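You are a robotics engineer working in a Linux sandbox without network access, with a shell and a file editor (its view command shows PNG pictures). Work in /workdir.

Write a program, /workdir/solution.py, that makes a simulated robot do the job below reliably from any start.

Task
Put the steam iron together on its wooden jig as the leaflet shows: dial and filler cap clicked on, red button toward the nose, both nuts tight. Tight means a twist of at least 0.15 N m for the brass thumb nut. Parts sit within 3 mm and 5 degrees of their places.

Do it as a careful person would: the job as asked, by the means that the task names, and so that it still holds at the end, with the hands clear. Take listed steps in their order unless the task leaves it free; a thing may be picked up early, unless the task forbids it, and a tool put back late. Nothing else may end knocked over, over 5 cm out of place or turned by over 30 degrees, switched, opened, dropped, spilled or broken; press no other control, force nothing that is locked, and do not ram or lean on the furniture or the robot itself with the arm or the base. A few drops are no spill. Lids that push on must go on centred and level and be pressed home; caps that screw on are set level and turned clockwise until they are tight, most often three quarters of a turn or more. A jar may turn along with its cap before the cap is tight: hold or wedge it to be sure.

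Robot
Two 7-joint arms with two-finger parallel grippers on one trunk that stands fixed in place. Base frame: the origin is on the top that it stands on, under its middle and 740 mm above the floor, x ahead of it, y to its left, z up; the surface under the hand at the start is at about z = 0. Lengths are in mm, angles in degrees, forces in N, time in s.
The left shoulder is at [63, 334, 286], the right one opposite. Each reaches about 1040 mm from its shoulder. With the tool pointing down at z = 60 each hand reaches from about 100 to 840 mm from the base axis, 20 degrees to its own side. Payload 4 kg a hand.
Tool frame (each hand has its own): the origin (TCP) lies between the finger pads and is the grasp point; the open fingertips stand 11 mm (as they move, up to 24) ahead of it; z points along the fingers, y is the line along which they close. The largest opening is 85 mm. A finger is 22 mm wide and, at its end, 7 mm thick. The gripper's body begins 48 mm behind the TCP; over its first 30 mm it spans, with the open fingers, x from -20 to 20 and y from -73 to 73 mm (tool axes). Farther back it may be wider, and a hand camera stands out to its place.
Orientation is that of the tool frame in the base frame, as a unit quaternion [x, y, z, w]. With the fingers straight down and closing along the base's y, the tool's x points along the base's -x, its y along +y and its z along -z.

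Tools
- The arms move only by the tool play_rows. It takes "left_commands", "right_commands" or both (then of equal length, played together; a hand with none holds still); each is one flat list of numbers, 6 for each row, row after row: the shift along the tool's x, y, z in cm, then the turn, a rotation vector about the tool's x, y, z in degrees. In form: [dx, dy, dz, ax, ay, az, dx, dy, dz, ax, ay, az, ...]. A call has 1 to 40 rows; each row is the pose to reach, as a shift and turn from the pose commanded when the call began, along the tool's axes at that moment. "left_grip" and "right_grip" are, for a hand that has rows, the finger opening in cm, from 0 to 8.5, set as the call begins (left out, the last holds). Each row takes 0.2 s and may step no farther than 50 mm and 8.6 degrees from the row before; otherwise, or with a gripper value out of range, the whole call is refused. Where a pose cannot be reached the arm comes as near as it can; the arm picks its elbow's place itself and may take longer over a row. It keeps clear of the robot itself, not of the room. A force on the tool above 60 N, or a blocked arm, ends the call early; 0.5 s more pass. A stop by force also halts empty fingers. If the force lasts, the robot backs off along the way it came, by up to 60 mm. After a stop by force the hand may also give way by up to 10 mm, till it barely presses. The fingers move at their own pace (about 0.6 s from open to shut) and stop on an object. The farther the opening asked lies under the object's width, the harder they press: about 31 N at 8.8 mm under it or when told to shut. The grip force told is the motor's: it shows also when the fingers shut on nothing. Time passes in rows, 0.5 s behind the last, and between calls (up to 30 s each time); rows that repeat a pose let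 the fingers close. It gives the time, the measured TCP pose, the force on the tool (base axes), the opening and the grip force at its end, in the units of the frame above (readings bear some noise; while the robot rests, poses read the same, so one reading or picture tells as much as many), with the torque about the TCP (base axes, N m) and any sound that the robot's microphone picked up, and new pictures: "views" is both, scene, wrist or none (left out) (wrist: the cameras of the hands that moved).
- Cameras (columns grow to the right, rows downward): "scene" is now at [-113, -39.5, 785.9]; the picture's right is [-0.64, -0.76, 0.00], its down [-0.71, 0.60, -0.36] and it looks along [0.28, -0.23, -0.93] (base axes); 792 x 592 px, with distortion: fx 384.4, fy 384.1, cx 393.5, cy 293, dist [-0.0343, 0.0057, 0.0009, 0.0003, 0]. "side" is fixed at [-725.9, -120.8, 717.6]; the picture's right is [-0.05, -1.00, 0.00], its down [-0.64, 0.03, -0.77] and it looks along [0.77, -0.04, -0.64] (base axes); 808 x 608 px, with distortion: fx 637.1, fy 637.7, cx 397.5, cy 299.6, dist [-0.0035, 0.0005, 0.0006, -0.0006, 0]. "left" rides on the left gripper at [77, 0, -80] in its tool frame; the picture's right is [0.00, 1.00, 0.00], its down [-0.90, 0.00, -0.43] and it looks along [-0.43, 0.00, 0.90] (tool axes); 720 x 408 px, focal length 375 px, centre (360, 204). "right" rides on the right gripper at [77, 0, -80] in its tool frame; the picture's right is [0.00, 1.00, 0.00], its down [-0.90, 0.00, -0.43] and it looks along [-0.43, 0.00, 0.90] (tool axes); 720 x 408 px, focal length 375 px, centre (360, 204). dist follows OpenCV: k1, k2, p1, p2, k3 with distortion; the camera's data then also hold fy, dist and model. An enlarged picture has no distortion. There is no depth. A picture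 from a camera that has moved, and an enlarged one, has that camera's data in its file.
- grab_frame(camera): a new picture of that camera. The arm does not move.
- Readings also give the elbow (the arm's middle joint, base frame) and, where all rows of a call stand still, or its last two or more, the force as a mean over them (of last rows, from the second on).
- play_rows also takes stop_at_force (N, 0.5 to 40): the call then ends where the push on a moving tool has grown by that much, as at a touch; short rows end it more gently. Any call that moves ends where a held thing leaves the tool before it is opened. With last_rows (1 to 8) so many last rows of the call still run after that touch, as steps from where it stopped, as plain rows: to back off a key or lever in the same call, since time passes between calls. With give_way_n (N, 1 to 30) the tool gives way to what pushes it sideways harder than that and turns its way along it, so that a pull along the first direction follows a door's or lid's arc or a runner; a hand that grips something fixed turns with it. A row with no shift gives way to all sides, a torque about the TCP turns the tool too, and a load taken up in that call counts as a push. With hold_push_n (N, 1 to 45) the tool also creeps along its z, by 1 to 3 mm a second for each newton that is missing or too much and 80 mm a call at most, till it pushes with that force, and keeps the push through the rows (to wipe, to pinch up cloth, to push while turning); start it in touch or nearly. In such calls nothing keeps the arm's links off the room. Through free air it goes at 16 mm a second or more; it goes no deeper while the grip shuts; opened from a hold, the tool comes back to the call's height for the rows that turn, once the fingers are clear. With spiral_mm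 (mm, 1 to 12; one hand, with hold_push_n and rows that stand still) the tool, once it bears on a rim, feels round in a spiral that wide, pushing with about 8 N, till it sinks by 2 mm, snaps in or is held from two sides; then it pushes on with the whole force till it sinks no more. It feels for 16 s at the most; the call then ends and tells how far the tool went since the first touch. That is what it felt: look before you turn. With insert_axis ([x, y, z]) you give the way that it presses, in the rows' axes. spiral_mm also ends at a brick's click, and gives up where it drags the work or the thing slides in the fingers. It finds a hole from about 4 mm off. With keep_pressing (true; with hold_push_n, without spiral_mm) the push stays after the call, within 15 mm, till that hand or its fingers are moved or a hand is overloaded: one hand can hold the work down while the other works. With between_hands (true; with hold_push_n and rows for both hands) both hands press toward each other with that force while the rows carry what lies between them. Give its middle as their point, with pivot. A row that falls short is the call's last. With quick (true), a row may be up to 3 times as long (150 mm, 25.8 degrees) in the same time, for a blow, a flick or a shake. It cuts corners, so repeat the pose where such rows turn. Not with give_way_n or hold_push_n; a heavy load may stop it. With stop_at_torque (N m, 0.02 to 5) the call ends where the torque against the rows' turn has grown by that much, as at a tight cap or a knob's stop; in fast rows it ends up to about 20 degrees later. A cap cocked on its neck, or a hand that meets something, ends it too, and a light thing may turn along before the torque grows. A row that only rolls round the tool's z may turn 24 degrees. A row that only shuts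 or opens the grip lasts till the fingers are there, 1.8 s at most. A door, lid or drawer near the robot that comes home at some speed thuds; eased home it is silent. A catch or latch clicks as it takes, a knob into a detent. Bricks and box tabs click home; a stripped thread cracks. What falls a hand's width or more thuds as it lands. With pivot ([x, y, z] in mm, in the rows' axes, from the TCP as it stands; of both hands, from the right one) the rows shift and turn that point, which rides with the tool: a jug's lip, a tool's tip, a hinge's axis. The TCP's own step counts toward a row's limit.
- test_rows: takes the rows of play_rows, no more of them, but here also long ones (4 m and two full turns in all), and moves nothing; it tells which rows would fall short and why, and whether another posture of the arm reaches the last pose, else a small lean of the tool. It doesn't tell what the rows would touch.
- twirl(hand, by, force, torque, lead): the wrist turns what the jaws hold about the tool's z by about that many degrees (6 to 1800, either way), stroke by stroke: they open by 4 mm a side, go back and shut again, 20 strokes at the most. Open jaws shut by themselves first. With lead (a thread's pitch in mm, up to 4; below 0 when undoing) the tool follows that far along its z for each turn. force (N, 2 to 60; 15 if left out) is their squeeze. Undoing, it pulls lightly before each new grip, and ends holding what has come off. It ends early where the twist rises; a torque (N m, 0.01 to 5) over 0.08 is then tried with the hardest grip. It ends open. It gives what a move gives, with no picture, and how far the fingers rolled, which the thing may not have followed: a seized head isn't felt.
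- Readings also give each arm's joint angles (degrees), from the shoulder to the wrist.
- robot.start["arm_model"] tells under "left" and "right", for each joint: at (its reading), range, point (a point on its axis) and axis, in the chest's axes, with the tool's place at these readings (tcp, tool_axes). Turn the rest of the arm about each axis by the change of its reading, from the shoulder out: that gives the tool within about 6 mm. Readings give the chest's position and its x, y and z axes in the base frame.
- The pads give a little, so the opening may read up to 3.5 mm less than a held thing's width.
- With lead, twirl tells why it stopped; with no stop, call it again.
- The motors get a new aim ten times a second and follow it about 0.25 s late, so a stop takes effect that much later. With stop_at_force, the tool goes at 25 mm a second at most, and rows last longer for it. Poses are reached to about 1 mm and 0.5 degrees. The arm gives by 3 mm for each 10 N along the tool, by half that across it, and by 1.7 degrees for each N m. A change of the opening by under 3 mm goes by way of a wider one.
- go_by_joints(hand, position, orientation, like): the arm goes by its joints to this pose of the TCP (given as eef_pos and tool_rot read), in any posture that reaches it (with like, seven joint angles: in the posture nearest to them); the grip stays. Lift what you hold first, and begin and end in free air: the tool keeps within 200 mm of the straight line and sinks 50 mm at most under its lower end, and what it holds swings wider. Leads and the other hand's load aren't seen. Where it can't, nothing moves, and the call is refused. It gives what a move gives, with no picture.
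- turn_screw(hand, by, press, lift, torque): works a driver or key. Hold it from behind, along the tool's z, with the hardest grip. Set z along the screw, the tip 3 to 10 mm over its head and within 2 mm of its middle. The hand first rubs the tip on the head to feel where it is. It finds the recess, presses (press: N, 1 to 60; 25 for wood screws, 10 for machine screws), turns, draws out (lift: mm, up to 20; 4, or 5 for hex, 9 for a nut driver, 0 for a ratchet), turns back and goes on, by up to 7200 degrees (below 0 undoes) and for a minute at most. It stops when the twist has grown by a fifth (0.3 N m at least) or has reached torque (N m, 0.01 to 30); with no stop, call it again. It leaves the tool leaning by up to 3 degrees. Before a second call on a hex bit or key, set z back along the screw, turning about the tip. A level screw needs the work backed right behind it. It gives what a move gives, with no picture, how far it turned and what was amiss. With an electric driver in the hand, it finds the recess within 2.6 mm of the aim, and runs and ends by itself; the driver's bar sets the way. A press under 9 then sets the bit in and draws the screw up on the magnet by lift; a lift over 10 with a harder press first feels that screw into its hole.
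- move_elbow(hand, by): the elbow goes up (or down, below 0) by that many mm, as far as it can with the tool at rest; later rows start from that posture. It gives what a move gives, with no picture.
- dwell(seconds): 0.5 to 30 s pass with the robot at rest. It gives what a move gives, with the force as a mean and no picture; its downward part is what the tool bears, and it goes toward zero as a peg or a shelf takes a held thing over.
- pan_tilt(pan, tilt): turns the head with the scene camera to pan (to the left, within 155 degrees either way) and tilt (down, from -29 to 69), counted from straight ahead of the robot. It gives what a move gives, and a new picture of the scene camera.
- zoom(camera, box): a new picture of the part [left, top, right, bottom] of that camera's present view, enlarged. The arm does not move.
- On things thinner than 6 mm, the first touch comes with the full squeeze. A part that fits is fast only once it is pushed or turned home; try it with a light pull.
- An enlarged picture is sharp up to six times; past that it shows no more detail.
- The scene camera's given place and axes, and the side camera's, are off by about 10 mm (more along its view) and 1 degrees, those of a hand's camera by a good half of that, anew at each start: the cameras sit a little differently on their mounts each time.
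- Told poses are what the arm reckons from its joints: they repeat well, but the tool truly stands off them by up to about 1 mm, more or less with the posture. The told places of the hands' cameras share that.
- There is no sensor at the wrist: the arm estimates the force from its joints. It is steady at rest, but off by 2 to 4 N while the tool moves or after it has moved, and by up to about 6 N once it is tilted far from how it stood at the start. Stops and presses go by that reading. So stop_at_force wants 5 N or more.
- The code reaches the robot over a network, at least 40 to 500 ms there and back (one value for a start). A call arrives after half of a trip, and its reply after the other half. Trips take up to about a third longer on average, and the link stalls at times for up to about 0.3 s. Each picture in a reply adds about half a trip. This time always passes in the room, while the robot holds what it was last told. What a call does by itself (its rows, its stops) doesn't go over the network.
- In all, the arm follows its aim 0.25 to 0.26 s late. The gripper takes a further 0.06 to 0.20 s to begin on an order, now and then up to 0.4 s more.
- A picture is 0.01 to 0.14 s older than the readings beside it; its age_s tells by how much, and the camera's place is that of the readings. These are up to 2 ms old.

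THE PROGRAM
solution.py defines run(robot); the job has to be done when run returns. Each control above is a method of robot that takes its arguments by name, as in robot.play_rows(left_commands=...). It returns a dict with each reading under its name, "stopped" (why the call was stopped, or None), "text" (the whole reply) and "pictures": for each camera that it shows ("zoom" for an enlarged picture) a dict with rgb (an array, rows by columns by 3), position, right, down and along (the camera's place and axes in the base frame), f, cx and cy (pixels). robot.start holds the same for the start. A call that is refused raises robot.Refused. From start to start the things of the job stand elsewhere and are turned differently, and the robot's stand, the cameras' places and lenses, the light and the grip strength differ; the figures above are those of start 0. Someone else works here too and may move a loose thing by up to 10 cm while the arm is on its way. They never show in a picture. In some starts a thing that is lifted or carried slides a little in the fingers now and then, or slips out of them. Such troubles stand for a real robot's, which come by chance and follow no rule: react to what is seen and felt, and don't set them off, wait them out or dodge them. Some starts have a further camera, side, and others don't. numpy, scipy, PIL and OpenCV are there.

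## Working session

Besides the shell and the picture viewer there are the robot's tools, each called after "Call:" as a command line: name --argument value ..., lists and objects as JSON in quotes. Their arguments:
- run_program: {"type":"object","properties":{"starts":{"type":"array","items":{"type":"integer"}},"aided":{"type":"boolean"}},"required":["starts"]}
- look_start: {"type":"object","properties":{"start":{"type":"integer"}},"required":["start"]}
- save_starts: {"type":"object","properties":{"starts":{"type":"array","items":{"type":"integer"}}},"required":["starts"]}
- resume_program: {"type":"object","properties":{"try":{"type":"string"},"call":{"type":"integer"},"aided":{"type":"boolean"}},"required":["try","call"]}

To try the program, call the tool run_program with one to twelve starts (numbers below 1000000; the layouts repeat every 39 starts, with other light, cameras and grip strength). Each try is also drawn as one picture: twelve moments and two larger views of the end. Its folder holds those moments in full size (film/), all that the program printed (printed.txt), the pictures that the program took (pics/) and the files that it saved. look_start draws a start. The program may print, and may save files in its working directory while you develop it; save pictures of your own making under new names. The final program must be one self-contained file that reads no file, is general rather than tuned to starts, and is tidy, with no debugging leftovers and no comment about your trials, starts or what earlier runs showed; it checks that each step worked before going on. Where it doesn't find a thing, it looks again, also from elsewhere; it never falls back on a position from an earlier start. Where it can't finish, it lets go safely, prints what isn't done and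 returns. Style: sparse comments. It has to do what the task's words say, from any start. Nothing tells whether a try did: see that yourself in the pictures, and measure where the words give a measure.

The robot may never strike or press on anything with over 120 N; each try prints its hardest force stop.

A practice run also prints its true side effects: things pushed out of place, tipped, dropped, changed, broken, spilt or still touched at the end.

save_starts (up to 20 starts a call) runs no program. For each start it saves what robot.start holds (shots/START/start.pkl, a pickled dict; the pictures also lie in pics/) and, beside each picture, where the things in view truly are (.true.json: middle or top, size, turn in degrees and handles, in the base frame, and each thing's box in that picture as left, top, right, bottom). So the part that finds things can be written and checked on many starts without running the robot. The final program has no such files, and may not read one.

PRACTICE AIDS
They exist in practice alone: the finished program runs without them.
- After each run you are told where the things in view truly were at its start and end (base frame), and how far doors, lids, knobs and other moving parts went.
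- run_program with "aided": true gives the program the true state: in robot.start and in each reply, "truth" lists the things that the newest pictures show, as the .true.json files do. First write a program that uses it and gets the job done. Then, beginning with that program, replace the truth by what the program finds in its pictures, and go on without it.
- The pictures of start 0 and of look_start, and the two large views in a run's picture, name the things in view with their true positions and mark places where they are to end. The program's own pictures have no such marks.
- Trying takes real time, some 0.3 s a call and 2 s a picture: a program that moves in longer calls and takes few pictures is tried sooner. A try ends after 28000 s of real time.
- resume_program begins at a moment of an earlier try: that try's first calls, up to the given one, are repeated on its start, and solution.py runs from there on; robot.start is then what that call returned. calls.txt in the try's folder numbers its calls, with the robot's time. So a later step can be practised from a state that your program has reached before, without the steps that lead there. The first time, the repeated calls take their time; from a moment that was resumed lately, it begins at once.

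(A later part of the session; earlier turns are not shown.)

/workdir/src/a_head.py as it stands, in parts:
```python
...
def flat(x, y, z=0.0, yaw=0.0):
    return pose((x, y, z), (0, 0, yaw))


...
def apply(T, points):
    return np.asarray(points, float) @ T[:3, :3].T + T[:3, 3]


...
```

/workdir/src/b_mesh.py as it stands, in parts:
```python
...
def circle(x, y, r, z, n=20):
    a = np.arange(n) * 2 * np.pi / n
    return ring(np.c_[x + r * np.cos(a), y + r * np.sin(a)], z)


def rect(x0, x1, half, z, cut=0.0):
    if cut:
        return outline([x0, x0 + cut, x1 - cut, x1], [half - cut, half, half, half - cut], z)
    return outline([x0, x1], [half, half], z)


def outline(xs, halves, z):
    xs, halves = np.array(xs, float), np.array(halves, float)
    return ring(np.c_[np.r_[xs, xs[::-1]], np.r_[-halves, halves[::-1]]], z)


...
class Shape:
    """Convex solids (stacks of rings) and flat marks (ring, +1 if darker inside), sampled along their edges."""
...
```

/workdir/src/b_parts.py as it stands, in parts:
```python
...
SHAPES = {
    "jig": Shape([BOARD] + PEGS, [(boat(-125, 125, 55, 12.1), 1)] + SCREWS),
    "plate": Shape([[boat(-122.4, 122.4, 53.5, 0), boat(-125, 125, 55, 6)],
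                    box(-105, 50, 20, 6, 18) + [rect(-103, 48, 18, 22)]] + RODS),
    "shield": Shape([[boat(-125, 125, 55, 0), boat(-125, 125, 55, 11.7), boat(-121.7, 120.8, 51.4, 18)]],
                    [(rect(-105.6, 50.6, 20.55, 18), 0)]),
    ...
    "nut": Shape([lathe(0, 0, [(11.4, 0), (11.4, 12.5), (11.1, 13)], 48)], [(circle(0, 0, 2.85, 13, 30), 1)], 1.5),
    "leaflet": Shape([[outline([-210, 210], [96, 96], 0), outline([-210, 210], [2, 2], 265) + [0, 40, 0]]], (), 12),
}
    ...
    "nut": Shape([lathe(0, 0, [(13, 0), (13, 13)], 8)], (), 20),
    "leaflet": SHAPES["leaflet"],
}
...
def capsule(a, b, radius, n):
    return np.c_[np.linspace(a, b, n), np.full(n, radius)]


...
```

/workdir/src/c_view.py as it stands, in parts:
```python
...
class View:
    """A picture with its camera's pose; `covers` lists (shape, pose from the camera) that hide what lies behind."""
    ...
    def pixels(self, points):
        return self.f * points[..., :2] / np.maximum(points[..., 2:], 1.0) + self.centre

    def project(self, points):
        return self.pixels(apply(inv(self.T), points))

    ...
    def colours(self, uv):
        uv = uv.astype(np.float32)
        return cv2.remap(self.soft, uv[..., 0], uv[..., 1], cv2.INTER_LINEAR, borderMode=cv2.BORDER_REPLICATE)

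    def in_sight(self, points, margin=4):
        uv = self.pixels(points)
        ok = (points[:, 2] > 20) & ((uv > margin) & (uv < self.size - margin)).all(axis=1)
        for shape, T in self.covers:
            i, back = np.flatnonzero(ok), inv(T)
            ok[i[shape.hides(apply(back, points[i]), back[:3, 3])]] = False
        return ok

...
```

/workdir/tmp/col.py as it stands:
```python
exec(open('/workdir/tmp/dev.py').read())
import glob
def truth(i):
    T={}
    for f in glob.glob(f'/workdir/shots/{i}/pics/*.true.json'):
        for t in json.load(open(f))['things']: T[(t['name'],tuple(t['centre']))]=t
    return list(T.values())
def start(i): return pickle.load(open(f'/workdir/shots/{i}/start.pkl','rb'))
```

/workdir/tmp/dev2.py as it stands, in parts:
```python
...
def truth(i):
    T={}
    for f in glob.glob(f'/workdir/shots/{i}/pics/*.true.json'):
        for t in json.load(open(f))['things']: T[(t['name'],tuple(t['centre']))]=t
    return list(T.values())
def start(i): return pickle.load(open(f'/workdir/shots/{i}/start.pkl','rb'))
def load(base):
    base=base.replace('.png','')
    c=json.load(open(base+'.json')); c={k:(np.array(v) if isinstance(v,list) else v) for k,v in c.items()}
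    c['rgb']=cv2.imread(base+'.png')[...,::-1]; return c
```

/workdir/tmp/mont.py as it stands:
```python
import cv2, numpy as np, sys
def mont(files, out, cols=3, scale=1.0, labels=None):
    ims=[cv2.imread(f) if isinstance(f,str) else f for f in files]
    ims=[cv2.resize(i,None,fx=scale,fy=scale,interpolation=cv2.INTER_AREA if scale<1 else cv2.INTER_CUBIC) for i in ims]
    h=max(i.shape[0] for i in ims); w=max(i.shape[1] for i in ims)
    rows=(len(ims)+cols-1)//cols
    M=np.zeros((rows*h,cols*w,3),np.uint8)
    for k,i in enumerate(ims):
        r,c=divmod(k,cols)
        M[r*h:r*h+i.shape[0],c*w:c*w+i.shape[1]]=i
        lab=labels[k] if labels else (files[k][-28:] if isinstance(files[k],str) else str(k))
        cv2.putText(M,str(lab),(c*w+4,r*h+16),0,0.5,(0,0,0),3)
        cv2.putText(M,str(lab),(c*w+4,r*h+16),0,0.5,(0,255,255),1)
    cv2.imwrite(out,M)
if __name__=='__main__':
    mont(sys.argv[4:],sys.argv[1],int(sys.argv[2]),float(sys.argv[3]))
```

```bash
cd /workdir && cat tmp/dev2.py tmp/lib0.py tmp/tab.py; cat solution.py
```

```text
import pickle,sys,json,os,glob,time
sys.path.insert(0,'/workdir/tmp')
from mont import mont
for f in sorted(glob.glob('/workdir/src/*.py')): exec(compile(open(f).read(),f,'exec'))
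np.set_printoptions(precision=2,suppress=True,linewidth=170)
def draw(view,shape,T,img=None,col=(255,0,255),s=1):
    if img is None: img=cv2.resize(view.rgb[...,::-1],None,fx=s,fy=s,interpolation=cv2.INTER_CUBIC)
    i=shape.seen_from(inv(T)[:3,3]); P=apply(T,shape.points[i]); ok=view.in_sight(P)
    for u in (view.pixels(P[ok])+.5)*s-.5: cv2.circle(img,(int(u[0]*16),int(u[1]*16)),12,col,-1,cv2.LINE_AA,4)
    return img
def truth(i):
    T={}
    for f in glob.glob(f'/workdir/shots/{i}/pics/*.true.json'):
        for t in json.load(open(f))['things']: T[(t['name'],tuple(t['centre']))]=t
    return list(T.values())
def start(i): return pickle.load(open(f'/workdir/shots/{i}/start.pkl','rb'))
def load(base):
    base=base.replace('.png','')
    c=json.load(open(base+'.json')); c={k:(np.array(v) if isinstance(v,list) else v) for k,v in c.items()}
    c['rgb']=cv2.imread(base+'.png')[...,::-1]; return c
import numpy as np, time
from scipy.spatial.transform import Rotation as Rot
np.set_printoptions(precision=2,suppress=True,linewidth=160)
def down(yaw,pitch=0,roll=0):
    # tool x heading = yaw
    R=Rot.from_euler('z',yaw,degrees=True).as_matrix()@np.diag([1.,-1,-1])
    return R@Rot.from_euler('yx',[pitch,roll],degrees=True).as_matrix()
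class B:
    def __init__(s,robot):
        s.r=robot; s.last=robot.start
    def call(s,name,**k):
        r=getattr(s.r,name)(**k)
        if 'left_eef_pos' in r: s.last=r
        return r
    def pose(s,h):
        return np.array(s.last[h+'_eef_pos'],float),Rot.from_quat(s.last[h+'_tool_rot']).as_matrix()
    def rows(s,h,p,R,step=35,astep=7,hold=2):
        p0,R0=s.pose(h)
        if R is None: R=R0
        d=R0.T@(np.array(p,float)-p0); a=Rot.from_matrix(R0.T@R).as_rotvec(degrees=True)
        n=int(max(1,np.ceil(np.linalg.norm(d)/step),np.ceil(np.linalg.norm(a)/astep)))
        rows=[list(d/10*i/n)+list(a*i/n) for i in range(1,n+1)]
        return rows+[rows[-1]]*hold
    def move(s,h,p,R=None,grip=None,step=35,astep=7,hold=2,**k):
        rows=s.rows(h,p,R,step,astep,hold)[:40]
        k[h+'_commands']=[float(x) for r in rows for x in r]
        if grip is not None: k[h+'_grip']=grip/10
        r=s.call('play_rows',**k)
        if r['stopped']: print('STOP',r['stopped'])
        return r
    def joints(s,h,p,R,like=None):
        k=dict(hand=h,position=[float(x) for x in p],orientation=[float(x) for x in Rot.from_matrix(R).as_quat()])
        if like is not None: k['like']=like
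        return s.call('go_by_joints',**k)
    def truth(s,name):
        return [t for t in s.r.start['truth'] if name in t['name']]
def proj(c,P):
    d=np.atleast_2d(P)-c['position']
    z=d@c['along']
    return np.stack([c['cx']+c['f']*(d@c['right'])/z,c['cy']+c['f']*(d@c['down'])/z],-1)
def zoomat(b,cam,c,P,half):
    u=proj(c,P)[0]; H,W=c['rgb'].shape[:2]
    hy=half*H/W
    x=min(max(u[0],half),W-half); y=min(max(u[1],hy),H-hy)
    return b.call('zoom',camera=cam,box=[int(x-half),int(y-hy),int(x+half),int(y+hy)])
def extra(r):
    return [l for l in r['text'].split('\n') if not l.startswith(('left_','right_','chest','head','clock'))]
exec(open('/workdir/tmp/col.py').read())
ims=[]
for i in range(39):
    s=start(i); v=View(s['pictures']['scene']); L=np.log(v.soft+4)
    u=L[...,2]-L[...,0]; w=L[...,1]-(L[...,0]+L[...,2])/2
    m=(u>np.percentile(u,95)-.2)&(L[...,2]>L[...,1]); ref=np.median(v.soft[m],0)
    N=L-np.log(ref+4); u=N[...,2]-N[...,0]; w=N[...,1]-(N[...,0]+N[...,2])/2
    m=((abs(u)<.2)&(abs(w)<.08)).astype(np.uint8); m=cv2.morphologyEx(m,cv2.MORPH_OPEN,np.ones((5,5)))
    n,lab,st,_=cv2.connectedComponentsWithStats(m); m=np.isin(lab,[k for k in range(1,n) if st[k,4]>1500])
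    P=v.on_plane(np.argwhere(m)[:,::-1],0)[:,:2].astype(np.float32); r=cv2.minAreaRect(P)
    lf=[t for t in truth(i) if t['name']=='leaflet'][0]
    F=flat(*lf['centre'][:2],0,lf['yaw']); c=apply(inv(F),np.c_[cv2.boxPoints(r),np.zeros(4)])
    print(i,ref.round(),np.round(r[0]),np.round(r[1]),round(r[2],1),'in leaflet frame x',c[:,0].min().round(),c[:,0].max().round(),'y',c[:,1].min().round(),c[:,1].max().round(),lf['yaw'])
    if i in (0,1,10,11,17,22,27,35,36):
        im=np.clip(v.soft/ref*[75,100,135],0,255).astype(np.uint8)[...,::-1].copy(); 
        cs,_=cv2.findContours(m.astype(np.uint8),cv2.RETR_LIST,1); cv2.drawContours(im,cs,-1,(0,0,255),1); ims.append(im)
mont(ims,'/workdir/tmp/m1.png',3,.75)
import numpy as np, time
from scipy.spatial.transform import Rotation as Rot
np.set_printoptions(precision=2,suppress=True,linewidth=160)
def down(yaw,pitch=0,roll=0):
    # tool x heading = yaw
    R=Rot.from_euler('z',yaw,degrees=True).as_matrix()@np.diag([1.,-1,-1])
    return R@Rot.from_euler('yx',[pitch,roll],degrees=True).as_matrix()
class B:
    def __init__(s,robot):
        s.r=robot; s.last=robot.start
    def call(s,name,**k):
        r=getattr(s.r,name)(**k)
        if 'left_eef_pos' in r: s.last=r
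        return r
    def pose(s,h):
        return np.array(s.last[h+'_eef_pos'],float),Rot.from_quat(s.last[h+'_tool_rot']).as_matrix()
    def rows(s,h,p,R,step=35,astep=7,hold=2):
        p0,R0=s.pose(h)
        if R is None: R=R0
        d=R0.T@(np.array(p,float)-p0); a=Rot.from_matrix(R0.T@R).as_rotvec(degrees=True)
        n=int(max(1,np.ceil(np.linalg.norm(d)/step),np.ceil(np.linalg.norm(a)/astep)))
        rows=[list(d/10*i/n)+list(a*i/n) for i in range(1,n+1)]
        return rows+[rows[-1]]*hold
    def move(s,h,p,R=None,grip=None,step=35,astep=7,hold=2,**k):
        rows=s.rows(h,p,R,step,astep,hold)[:40]
        k[h+'_commands']=[float(x) for r in rows for x in r]
        if grip is not None: k[h+'_grip']=grip/10
        r=s.call('play_rows',**k)
        if r['stopped']: print('STOP',r['stopped'])
        return r
    def joints(s,h,p,R,like=None):
        k=dict(hand=h,position=[float(x) for x in p],orientation=[float(x) for x in Rot.from_matrix(R).as_quat()])
        if like is not None: k['like']=like
        return s.call('go_by_joints',**k)
    def truth(s,name):
        return [t for t in s.r.start['truth'] if name in t['name']]
def proj(c,P):
    d=np.atleast_2d(P)-c['position']
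    z=d@c['along']
    return np.stack([c['cx']+c['f']*(d@c['right'])/z,c['cy']+c['f']*(d@c['down'])/z],-1)
def zoomat(b,cam,c,P,half):
    u=proj(c,P)[0]; H,W=c['rgb'].shape[:2]
    hy=half*H/W
    x=min(max(u[0],half),W-half); y=min(max(u[1],hy),H-hy)
    return b.call('zoom',camera=cam,box=[int(x-half),int(y-hy),int(x+half),int(y+hy)])
def extra(r):
    return [l for l in r['text'].split('\n') if not l.startswith(('left_','right_','chest','head','clock'))]
def rot_about(axis,ang):
    K=np.array([[0,-axis[2],axis[1]],[axis[2],0,-axis[0]],[-axis[1],axis[0],0]])
    s,c=np.sin(ang)[:,None,None],np.cos(ang)[:,None,None]
    return np.eye(3)+s*K+(1-c)*(K@K)
EY,EZ=np.array([0.,1,0]),np.array([0.,0,1])
class Kin:
    def __init__(s,m,chest):
        s.at=np.array(m['at']); s.lim=np.array(m['range'])
        s.w=np.array(m['axis']); s.w/=np.linalg.norm(s.w,axis=1)[:,None]
        s.p=np.array(m['point'])+chest; s.tcp=np.array(m['tcp'])+chest
        s.R=Rot.from_matrix(np.array(m['tool_axes']).T).as_matrix()
        P,W,t,R=s.fk(np.zeros((1,7)))
        s.sign=np.sign([W[0,i,1 if i%2 else 2] for i in range(7)])
        s.R0=R[0]; s.S=np.array([P[0,0,0],P[0,0,1],P[0,1,2]])
        s.L=np.diff([P[0,1,2],P[0,3,2],P[0,5,2],t[0,2]])
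    def fk(s,Q):
        d=np.radians(np.atleast_2d(Q)-s.at); n=len(d)
        R=np.tile(np.eye(3),(n,1,1)); t=np.zeros((n,3)); P=[];W=[]
        for i in range(7):
            P.append(R@s.p[i]+t); W.append(R@s.w[i])
            R=R@rot_about(s.w[i],d[:,i]); t=P[-1]-R@s.p[i]
        return np.stack(P,1),np.stack(W,1),R@s.tcp+t,R@s.R
    def ik(s,p,R,swivel):
        n=len(p); a,b,c=s.L
        v=p-R[:,:,2]*c-s.S; d=np.linalg.norm(v,axis=1); u=v/d[:,None]
        d=np.clip(d,a-b+20,a+b-1)
        up=EZ-u*u[:,2:]; up/=np.linalg.norm(up,axis=1)[:,None]+1e-9
        sw=np.radians(swivel)[:,None]
        e=up*np.cos(sw)+np.cross(u,up)*np.sin(sw)
        al=np.arccos((a*a+d*d-b*b)/(2*a*d))[:,None]
        z=u*np.cos(al)+e*np.sin(al); y=np.cross(e,u)
        M=np.stack([np.cross(y,z),y,z],-1)
        q4=np.pi-np.arccos((a*a+b*b-d*d)/(2*a*b))
        def zyz(M):
            q=np.stack([np.arctan2(M[:,1,2],M[:,0,2]),np.arccos(np.clip(M[:,2,2],-1,1)),np.arctan2(M[:,2,1],-M[:,2,0])],1)
            return q
        A=zyz(M); f=np.abs(A[:,2])>np.pi/2
        A[f]=A[f]*[1,-1,1]+[np.pi,0,np.pi]
        C=zyz((M@rot_about(EY,q4)).transpose(0,2,1)@R@s.R0.T)
        Q=(np.degrees(np.c_[A,q4,C])*s.sign+180)%360-180
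        return s.refine(Q,p,R)
    def refine(s,Q,p,R,its=6):
        for i in range(its+1):
            P,W,t,Rq=s.fk(Q)
            err=np.c_[p-t,300*Rot.from_matrix(R@Rq.transpose(0,2,1)).as_rotvec()]
            if i==its: break
            J=np.concatenate([np.cross(W,t[:,None]-P),300*W],2)
            x=np.linalg.solve(J.transpose(0,2,1)@J+100*np.eye(6),err[:,:,None])
            Q=Q+np.degrees(J@x)[:,:,0].clip(-15,15)
        ok=(np.linalg.norm(err,axis=1)<1)&((Q>s.lim[:,0]+2)&(Q<s.lim[:,1]-2)).all(1)
        return Q,ok
import pickle
CP=np.array([77.,0,-80]); CA=np.array([-0.4314,0,0.9022])
def run(robot):
    b=B(robot); s=robot.start
    K={h:Kin(s['arm_model'][h],np.array(s['chest position'])) for h in ('left','right')}
    def sol(h,p,R):
        sw=np.array([0,10,-10,20,-20,30,-30.])
        Q,ok=K[h].ik(np.tile(p,(7,1)),np.tile(R,(7,1,1)),sw)
        return Q[ok][0] if ok.any() else None
    def go(h,p,R):
        q=sol(h,np.array(p,float),R)
        if q is None: return False
        try:
            t=b.last['clock']; r=b.joints(h,p,R,[float(x) for x in q])
            print(h,round(r['clock']-t,1),r['stopped'],np.array(r[h+'_joint angles'])-q,np.array(r[h+'_eef_pos'])-p,extra(r)[1:])
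        except robot.Refused as e:
            print('refused',e); return False
        return True
    h='right'
    end=b.truth('handle')[0]['centre'][0]>700
    go('left',[310,330,400],down(270) if end else down(90))
    if not end: go('left',[180,550,400],down(90))
    T=[]
    if end:
        T=[('jig',[540,-60,12],0,300),('plate',b.truth('plate')[0]['centre'][:2]+[30],b.truth('plate')[0]['yaw'],330),('tank',b.truth('tank')[0]['centre'],b.truth('tank')[0]['yaw'],260)]
    else:
        T=[('jig',[290,280,12],0,300)]+[(n,b.truth(n)[0]['centre'],b.truth(n)[0]['yaw'],d) for n,d in (('shield',280),('handle',250),('cap',220),('nut',220),('dial',220))]
        T[4]=('nut',[155,130,7],0,220)
    log=[]
    for name,c,y0,dist in T:
        for dy in (0,90,180,270):
            for pitch in (25,0,-28):
                if name in('cap','nut','dial') and (dy%180==0 or pitch==0): continue
                R=down(y0+dy,pitch)
                p=np.array(c)-R@CA*dist-R@CP
                if p[2]<(170 if end else 110): continue
                if p[0]>480 and not end or (end and p[1]>170): continue
                if not go(h,p,R): continue
                b.call('dwell',seconds=0.5)
                r=b.call('grab_frame',camera=h); P=[r['pictures'][h]]
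                if name in('cap','nut','dial'): boxes=[[300,170,420,238]]
                elif name=='jig': boxes=[]
                else: boxes=[[180,0,540,204],[180,204,540,408]] if dy%180==0 else [[60,119,360,289],[360,119,660,289]]
                for bx in boxes: P.append(b.call('zoom',camera=h,box=bx)['pictures']['zoom'])
                log.append(dict(name=name,dy=dy,pitch=pitch,pose=b.pose(h),pics=P,q=b.last[h+'_joint angles']))
    pickle.dump((s['truth'],log),open('data.pkl','wb'))
```

```bash
cd /workdir && python tmp/mont.py tmp/m1.png 2 1.0 start0/pics/000_scene.png start0/pics/000_side.png shots/4/pics/000_scene.png shots/12/pics/000_scene.png; ls shots/4/pics; python - <<'E'
exec(open('/workdir/tmp/dev2.py').read())
for t in truth(4): print(t)
s=start(4); print(s.keys()); print(s['arm_model']['left']['range']); print(s['text'][:3000])
E
```

```text
000_left.json
000_left.png
000_left.true.json
000_right.json
000_right.png
000_right.true.json
000_scene.json
000_scene.png
000_scene.true.json
000_side.json
000_side.png
000_side.true.json
{'name': 'sole plate', 'centre': [201.0, 232.0, 67.0], 'size': [250.0, 110.0, 134.0], 'yaw': -97.0, 'tilt': 0, 'foot_top_z': [0.0, 134.0]}
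{'name': 'cream heat shield', 'centre': [203.0, -460.0, 9.0], 'size': [250.0, 110.0, 18.0], 'yaw': -87.0, 'tilt': 0, 'foot_top_z': [0.0, 18.0]}
{'name': 'green water tank', 'centre': [437.0, 276.0, 19.0], 'size': [225.0, 59.0, 37.0], 'yaw': 70.0, 'tilt': 0, 'foot_top_z': [0.0, 37.0], 'box': [222, 0, 501, 126]}
{'name': 'grey handle', 'centre': [402.0, -372.0, 33.0], 'size': [166.0, 38.0, 66.0], 'yaw': 42.0, 'tilt': 0, 'foot_top_z': [0.0, 66.0]}
{'name': 'black heat dial', 'centre': [433.0, -202.0, 8.0], 'size': [40.0, 38.0, 16.0], 'yaw': -21.0, 'tilt': 0, 'foot_top_z': [0.0, 16.0]}
{'name': 'yellow filler cap', 'centre': [473.0, -25.0, 8.0], 'size': [24.0, 24.0, 16.0], 'yaw': 65.0, 'tilt': 0, 'foot_top_z': [0.0, 16.0], 'box': [0, 101, 39, 133]}
{'name': 'brass thumb nut', 'centre': [108.0, -4.0, 7.0], 'size': [24.0, 23.0, 13.0], 'yaw': 163.0, 'tilt': 0, 'foot_top_z': [0.0, 13.0]}
{'name': 'brass thumb nut', 'centre': [376.0, 56.0, 7.0], 'size': [24.0, 23.0, 13.0], 'yaw': 61.0, 'tilt': 0, 'foot_top_z': [0.0, 13.0], 'box': [68, 0, 95, 5]}
{'name': 'leaflet', 'centre': [610.0, -108.0, 133.0], 'size': [420.0, 193.0, 265.0], 'yaw': -92.0, 'tilt': 0, 'foot_top_z': [0.0, 265.0], 'box': [0, 163, 204, 408]}
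dict_keys(['stopped', 'text', 'clock', 'left_eef_pos', 'left_tool_rot', 'left_force', 'left_ft_torque', 'left_gripper_width', 'left_finger_force', 'left_joint angles', 'left_elbow', 'right_eef_pos', 'right_tool_rot', 'right_force', 'right_ft_torque', 'right_gripper_width', 'right_finger_force', 'right_joint angles', 'right_elbow', 'chest position', 'chest axes', 'head pan, tilt', 'pictures', 'arm_model'])
[[-175.0, 175.0], [-126.0, 126.0], [-175.0, 175.0], [2.0, 145.0], [-175.0, 175.0], [-117.0, 117.0], [-175.0, 175.0]]
clock: 0.0
left_eef_pos: [475.4, 263.7, 251.0]
left_tool_rot: [-0.001, 1.0, 0.0, 0.0]
left_force: [0.0, 0.0, 0.0]
left_ft_torque: [0.0, 0.0, 0.0]
left_gripper_width: 85.2
left_finger_force: 0.0
left_joint angles: [-34.2, 35.2, -70.6, 93.6, 34.1, 76.0, 138.2]
left_elbow: [250.9, 472.1, 632.9]
right_eef_pos: [521.6, -154.6, 240.7]
right_tool_rot: [0.0, 1.0, 0.0, 0.001]
right_force: [0.0, 0.0, 0.0]
right_ft_torque: [0.0, 0.0, 0.0]
right_gripper_width: 85.2
right_finger_force: 0.0
right_joint angles: [-2.5, 33.5, -39.3, 80.9, 21.4, 73.1, 141.7]
right_elbow: [288.0, -347.0, 639.0]
chest position: [0.1, -0.2, 285.8]
chest axes: [[1.0, 0.0004, 0.0], [-0.0004, 1.0, 0.0], [0.0, 0.0, 1.0]]
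head pan, tilt: [-3.6, 66.2]
```

View /workdir/tmp/m1.png

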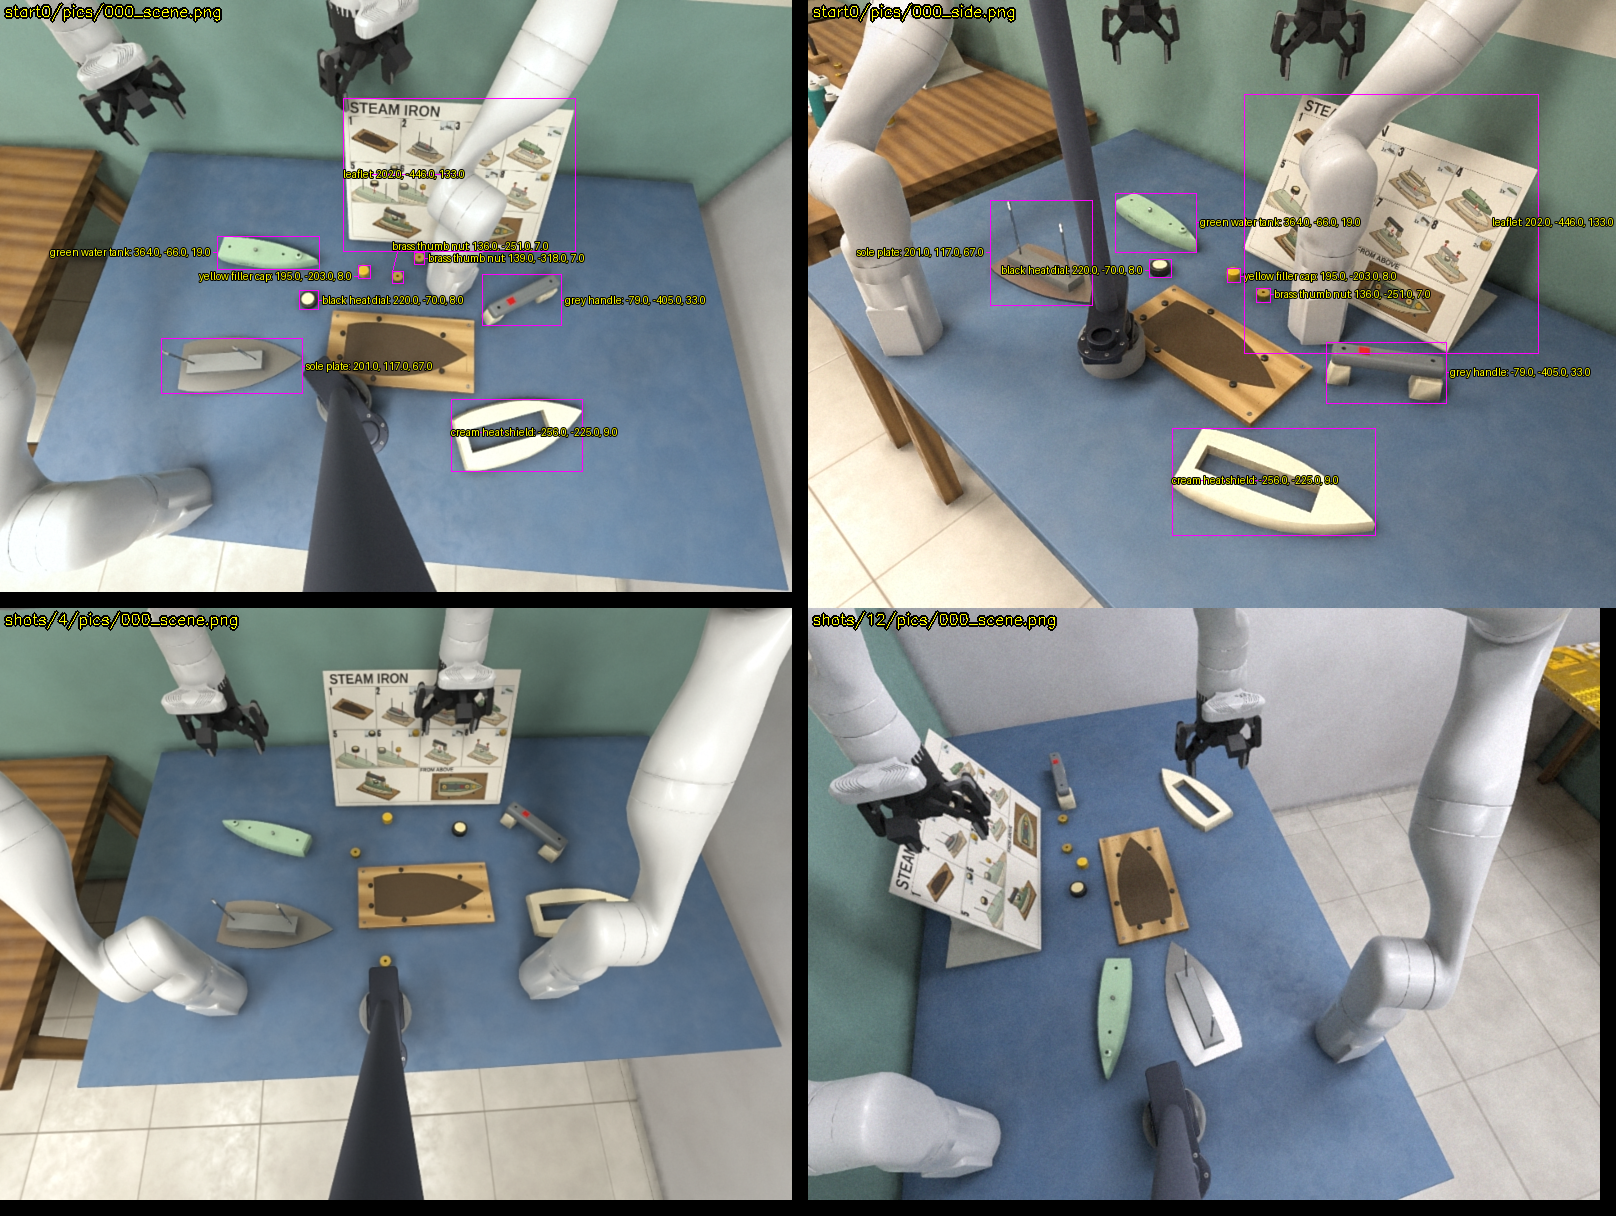

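```bash
cd /workdir && cat > tmp/t1.py <<'E'
exec(open('/workdir/tmp/dev2.py').read())
# fit leaflet panel from scene+side views
def mk(p):
    y0,y1,h,w=p
    V=np.array([[-w,y0,0],[w,y0,0],[w,y1,h],[-w,y1,h]])
    return V
ims=[]
for i in (12,4,23,30,0,11):
    s=start(i); lf=[t for t in truth(i) if t['name']=='leaflet'][0]
    F=flat(*lf['centre'][:2],0,lf['yaw'])
    for cam in ('scene','side'):
        if cam not in s['pictures']: continue
        v=View(s['pictures'][cam]); im=v.rgb[...,::-1].copy()
        V=mk((-96,60,265,210)); cv2.polylines(im,[v.project(apply(F,V)).astype(np.int32)],1,(0,0,255),1)
        V=mk((-96,96,265,210)); cv2.polylines(im,[v.project(apply(F,V)).astype(np.int32)],1,(255,0,0),1)
        V=mk((-96,96,0,210)); cv2.polylines(im,[v.project(apply(F,V)).astype(np.int32)],1,(0,255,0),1)
        ims.append(im)
mont(ims[:6],'tmp/m1.png',3,.8)
E
python tmp/t1.py
```

```text
(no output)
```

View /workdir/tmp/m1.png

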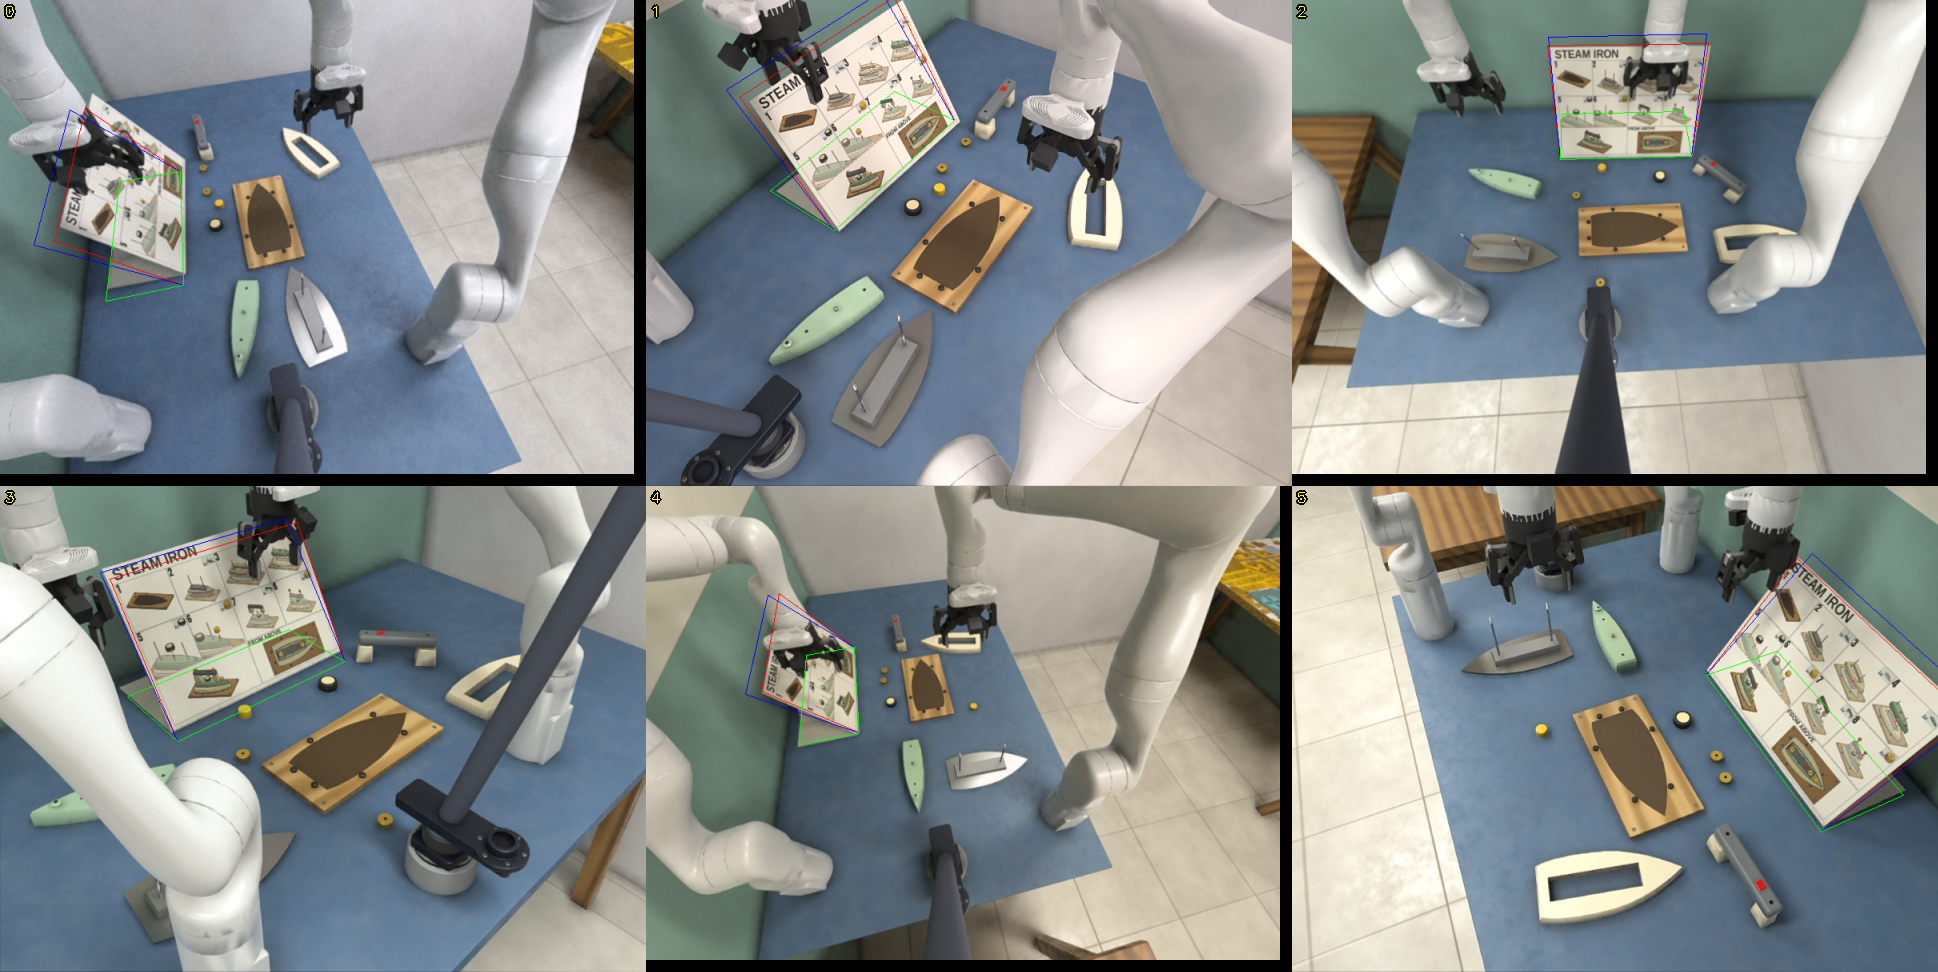

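```bash
cd /workdir && python - <<'E'
import re
s=open('src/b_parts.py').read()
s=s.replace('''"leaflet": Shape([[outline([-210, 210], [96, 96], 0), outline([-210, 210], [2, 2], 265) + [0, 40, 0]]], (), 12),''','''"leaflet": Shape([[rect(-210, 210, 2, 0) + [0, -94, 0], rect(-210, 210, 2, 265) + [0, 58, 0]]], (), 12),''')
s=s.replace('''    "leaflet": SHAPES["leaflet"],''','''    "leaflet": Shape([[rect(-210, 210, 96, 0), rect(-210, 210, 3, 265) + [0, 58, 0]]], (), 20),''')
s=s[:s.index('MAST =')]+'''MAST = np.r_[capsule((0, 0, 5), (0, 0, 60), 58, 3), capsule((-105, 0, 112), (62, 0, 112), 36, 9),
             capsule((-10, 0, 130), (-157, 0, 720), 28, 24), [(-120, 0, 770, 85)]]
'''
open('src/b_parts.py','w').write(s)
E
cat > tmp/t2.py <<'E'
exec(open('/workdir/tmp/dev2.py').read())
NAMES={'sole plate':'plate','cream heat shield':'shield','green water tank':'tank','grey handle':'handle','black heat dial':'dial','yellow filler cap':'cap','brass thumb nut':'nut','leaflet':'leaflet'}
PR={'plate':{'sole':[(-80,38,6),(-80,-38,6),(0,38,6),(0,-38,6),(80,0,6)],'block':[(-60,0,22),(-20,0,22),(10,0,22)]},
'shield':{'cream':[(-80,38,18),(-80,-38,18),(0,36,18),(0,-36,18),(80,0,18)]},
'tank':{'green':[(-60,0,28),(0,0,28),(-60,12,28),(10,-12,28)]},
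'handle':{'bar':[(-40,0,65),(-15,0,65),(5,0,65)],'red':[(33,0,66)]},
'dial':{'disc':[(0,0,16)],'black':[(16,0,15),(-16,0,15),(0,16,15),(0,-16,15)]},
'cap':{'yellow':[(0,0,16),(4,0,16),(-4,0,16)]},'nut':{'brass':[(7,0,13),(-7,0,13),(0,7,13),(0,-7,13)]},
'leaflet':{'paper':[(x,-94+152*t,265*t) for x in (-150,0,100,180) for t in (.95,.5,.08)]}}
D={}
def white(v):
    L=np.log(v.soft+4); u=L[...,2]-L[...,0]
    m=(u>np.percentile(u,95)-.2)&(L[...,2]>L[...,1]); return np.median(v.soft[m],0)
for i in range(39):
    s=start(i)
    for cam in ('scene','left','right'):
        v=View(s['pictures'][cam]); ref=white(v)
        tr=json.load(open(f'shots/{i}/pics/000_{cam}.true.json'))['things']
        if cam!='scene': print(i,cam,ref.round(),end='; ') if i<6 else 0
        for t in tr:
            k=NAMES[t['name']]; T=flat(*t['centre'][:2],0,t['yaw']); C=inv(v.T)
            x,sh,n,se=fit([(v,SHAPES[k],lambda x:C@flat(x[0],x[1],0,x[2]))],[*t['centre'][:2],t['yaw']],[20,20,3],[22,15,8,4,3])
            if sh<.6 or n<20: continue
            T=flat(x[0],x[1],0,x[2])
            for m,P in PR[k].items():
                P=apply(C@T,P); P=P[v.in_sight(P)]
                if not len(P): continue
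                c=v.colours(v.pixels(P)[None])[0]; N=np.log(c+4)-np.log(ref+4)
                D.setdefault(m,[]).append(np.median(np.c_[N.mean(1),N[:,0]-N[:,2],N[:,1]-(N[:,0]+N[:,2])/2],0))
print()
import matplotlib; matplotlib.use('Agg'); import matplotlib.pyplot as plt
fig,ax=plt.subplots(1,2,figsize=(16,8))
for m,d in D.items():
    d=np.array(d); print(m,len(d),*np.percentile(d,[3,50,97],axis=0).T)
    ax[0].scatter(d[:,1],d[:,0],label=m,s=12); ax[1].scatter(d[:,1],d[:,2],label=m,s=12)
ax[0].legend(); ax[0].grid(); ax[1].grid(); plt.tight_layout(); plt.savefig('tmp/m1.png',dpi=80)
E
python tmp/t2.py 2>&1 | tail -20
```

```text
0 left [106. 126. 144.]; 0 right [ 99. 118. 134.]; 1 left [ 78.  91. 105.]; 1 right [ 94. 109. 126.]; 2 left [ 79.  91. 101.]; 2 right [ 80.  93. 102.]; 3 left [ 81.  98. 115.]; 3 right [ 69.  86. 104.]; 4 left [ 76.  91. 107.]; 4 right [ 81.  99. 119.]; 5 left [105. 115. 128.]; 5 right [101. 114. 130.]; 
Traceback (most recent call last):
  File "/workdir/tmp/t2.py", line 31, in <module>
    import matplotlib; matplotlib.use('Agg'); import matplotlib.pyplot as plt
    ^^^^^^^^^^^^^^^^^
ModuleNotFoundError: No module named 'matplotlib'
```

```bash
cd /workdir && python - <<'E'
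s=open('tmp/t2.py').read()
s=s[:s.index('import matplotlib')]+'''
im=np.full((700,1400,3),255,np.uint8)
for k,(m,d) in enumerate(D.items()):
    d=np.array(d); print(m,len(d),*np.percentile(d,[3,50,97],axis=0).T)
    c=[(0,0,0),(255,0,0),(0,200,200),(0,180,0),(120,120,120),(0,0,255),(255,0,255),(100,0,0),(0,128,255),(0,60,120),(255,200,0)][k]
    cv2.putText(im,m,(5,20+20*k),0,.6,c,2)
    for l,u,w in d:
        cv2.circle(im,(int(150+u*180),int(300-l*200)),3,c,-1); cv2.circle(im,(int(850+u*180),int(400-w*300)),3,c,-1)
for u in np.arange(0,3,.5):
    for o in (150,850): cv2.line(im,(int(o+u*180),0),(int(o+u*180),700),(200,200,200))
for l in np.arange(-2,2,.5): cv2.line(im,(100,int(300-l*200)),(700,int(300-l*200)),(200,200,200)); cv2.line(im,(800,int(400-l*300)),(1400,int(400-l*300)),(200,200,200))
cv2.imwrite('tmp/m1.png',im)
'''
open('tmp/t2.py','w').write(s)
E
python tmp/t2.py 2>&1 | tail -12
```

```text
0 left [106. 126. 144.]; 0 right [ 99. 118. 134.]; 1 left [ 78.  91. 105.]; 1 right [ 94. 109. 126.]; 2 left [ 79.  91. 101.]; 2 right [ 80.  93. 102.]; 3 left [ 81.  98. 115.]; 3 right [ 69.  86. 104.]; 4 left [ 76.  91. 107.]; 4 right [ 81.  99. 119.]; 5 left [105. 115. 128.]; 5 right [101. 114. 130.]; 
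sole 41 [-0.05  0.27  0.85] [0.37 0.45 0.54] [-0.01  0.01  0.04]
block 36 [0.04 0.24 0.68] [0.37 0.41 0.45] [-0.    0.01  0.03]
cream 35 [0.55 0.7  0.82] [0.44 0.57 0.62] [0.02 0.05 0.06]
green 60 [0.32 0.46 0.62] [0.37 0.42 0.44] [0.15 0.16 0.18]
disc 72 [0.49 0.64 0.75] [0.6  0.74 0.8 ] [0.08 0.11 0.14]
black 74 [-0.77 -0.44 -0.19] [0.43 0.54 0.6 ] [0.01 0.06 0.08]
yellow 67 [-0.05  0.2   0.42] [1.11 1.81 2.04] [0.24 0.53 0.62]
paper 96 [0.23 0.59 0.7 ] [0.42 0.48 0.69] [0.   0.01 0.07]
brass 113 [-0.15  0.15  0.66] [0.84 1.34 1.47] [0.16 0.3  0.34]
bar 36 [-0.17  0.08  0.24] [0.32 0.36 0.38] [0.   0.01 0.02]
red 35 [-0.57 -0.46 -0.15] [1.22 2.   2.36] [-0.88 -0.73 -0.41]
```

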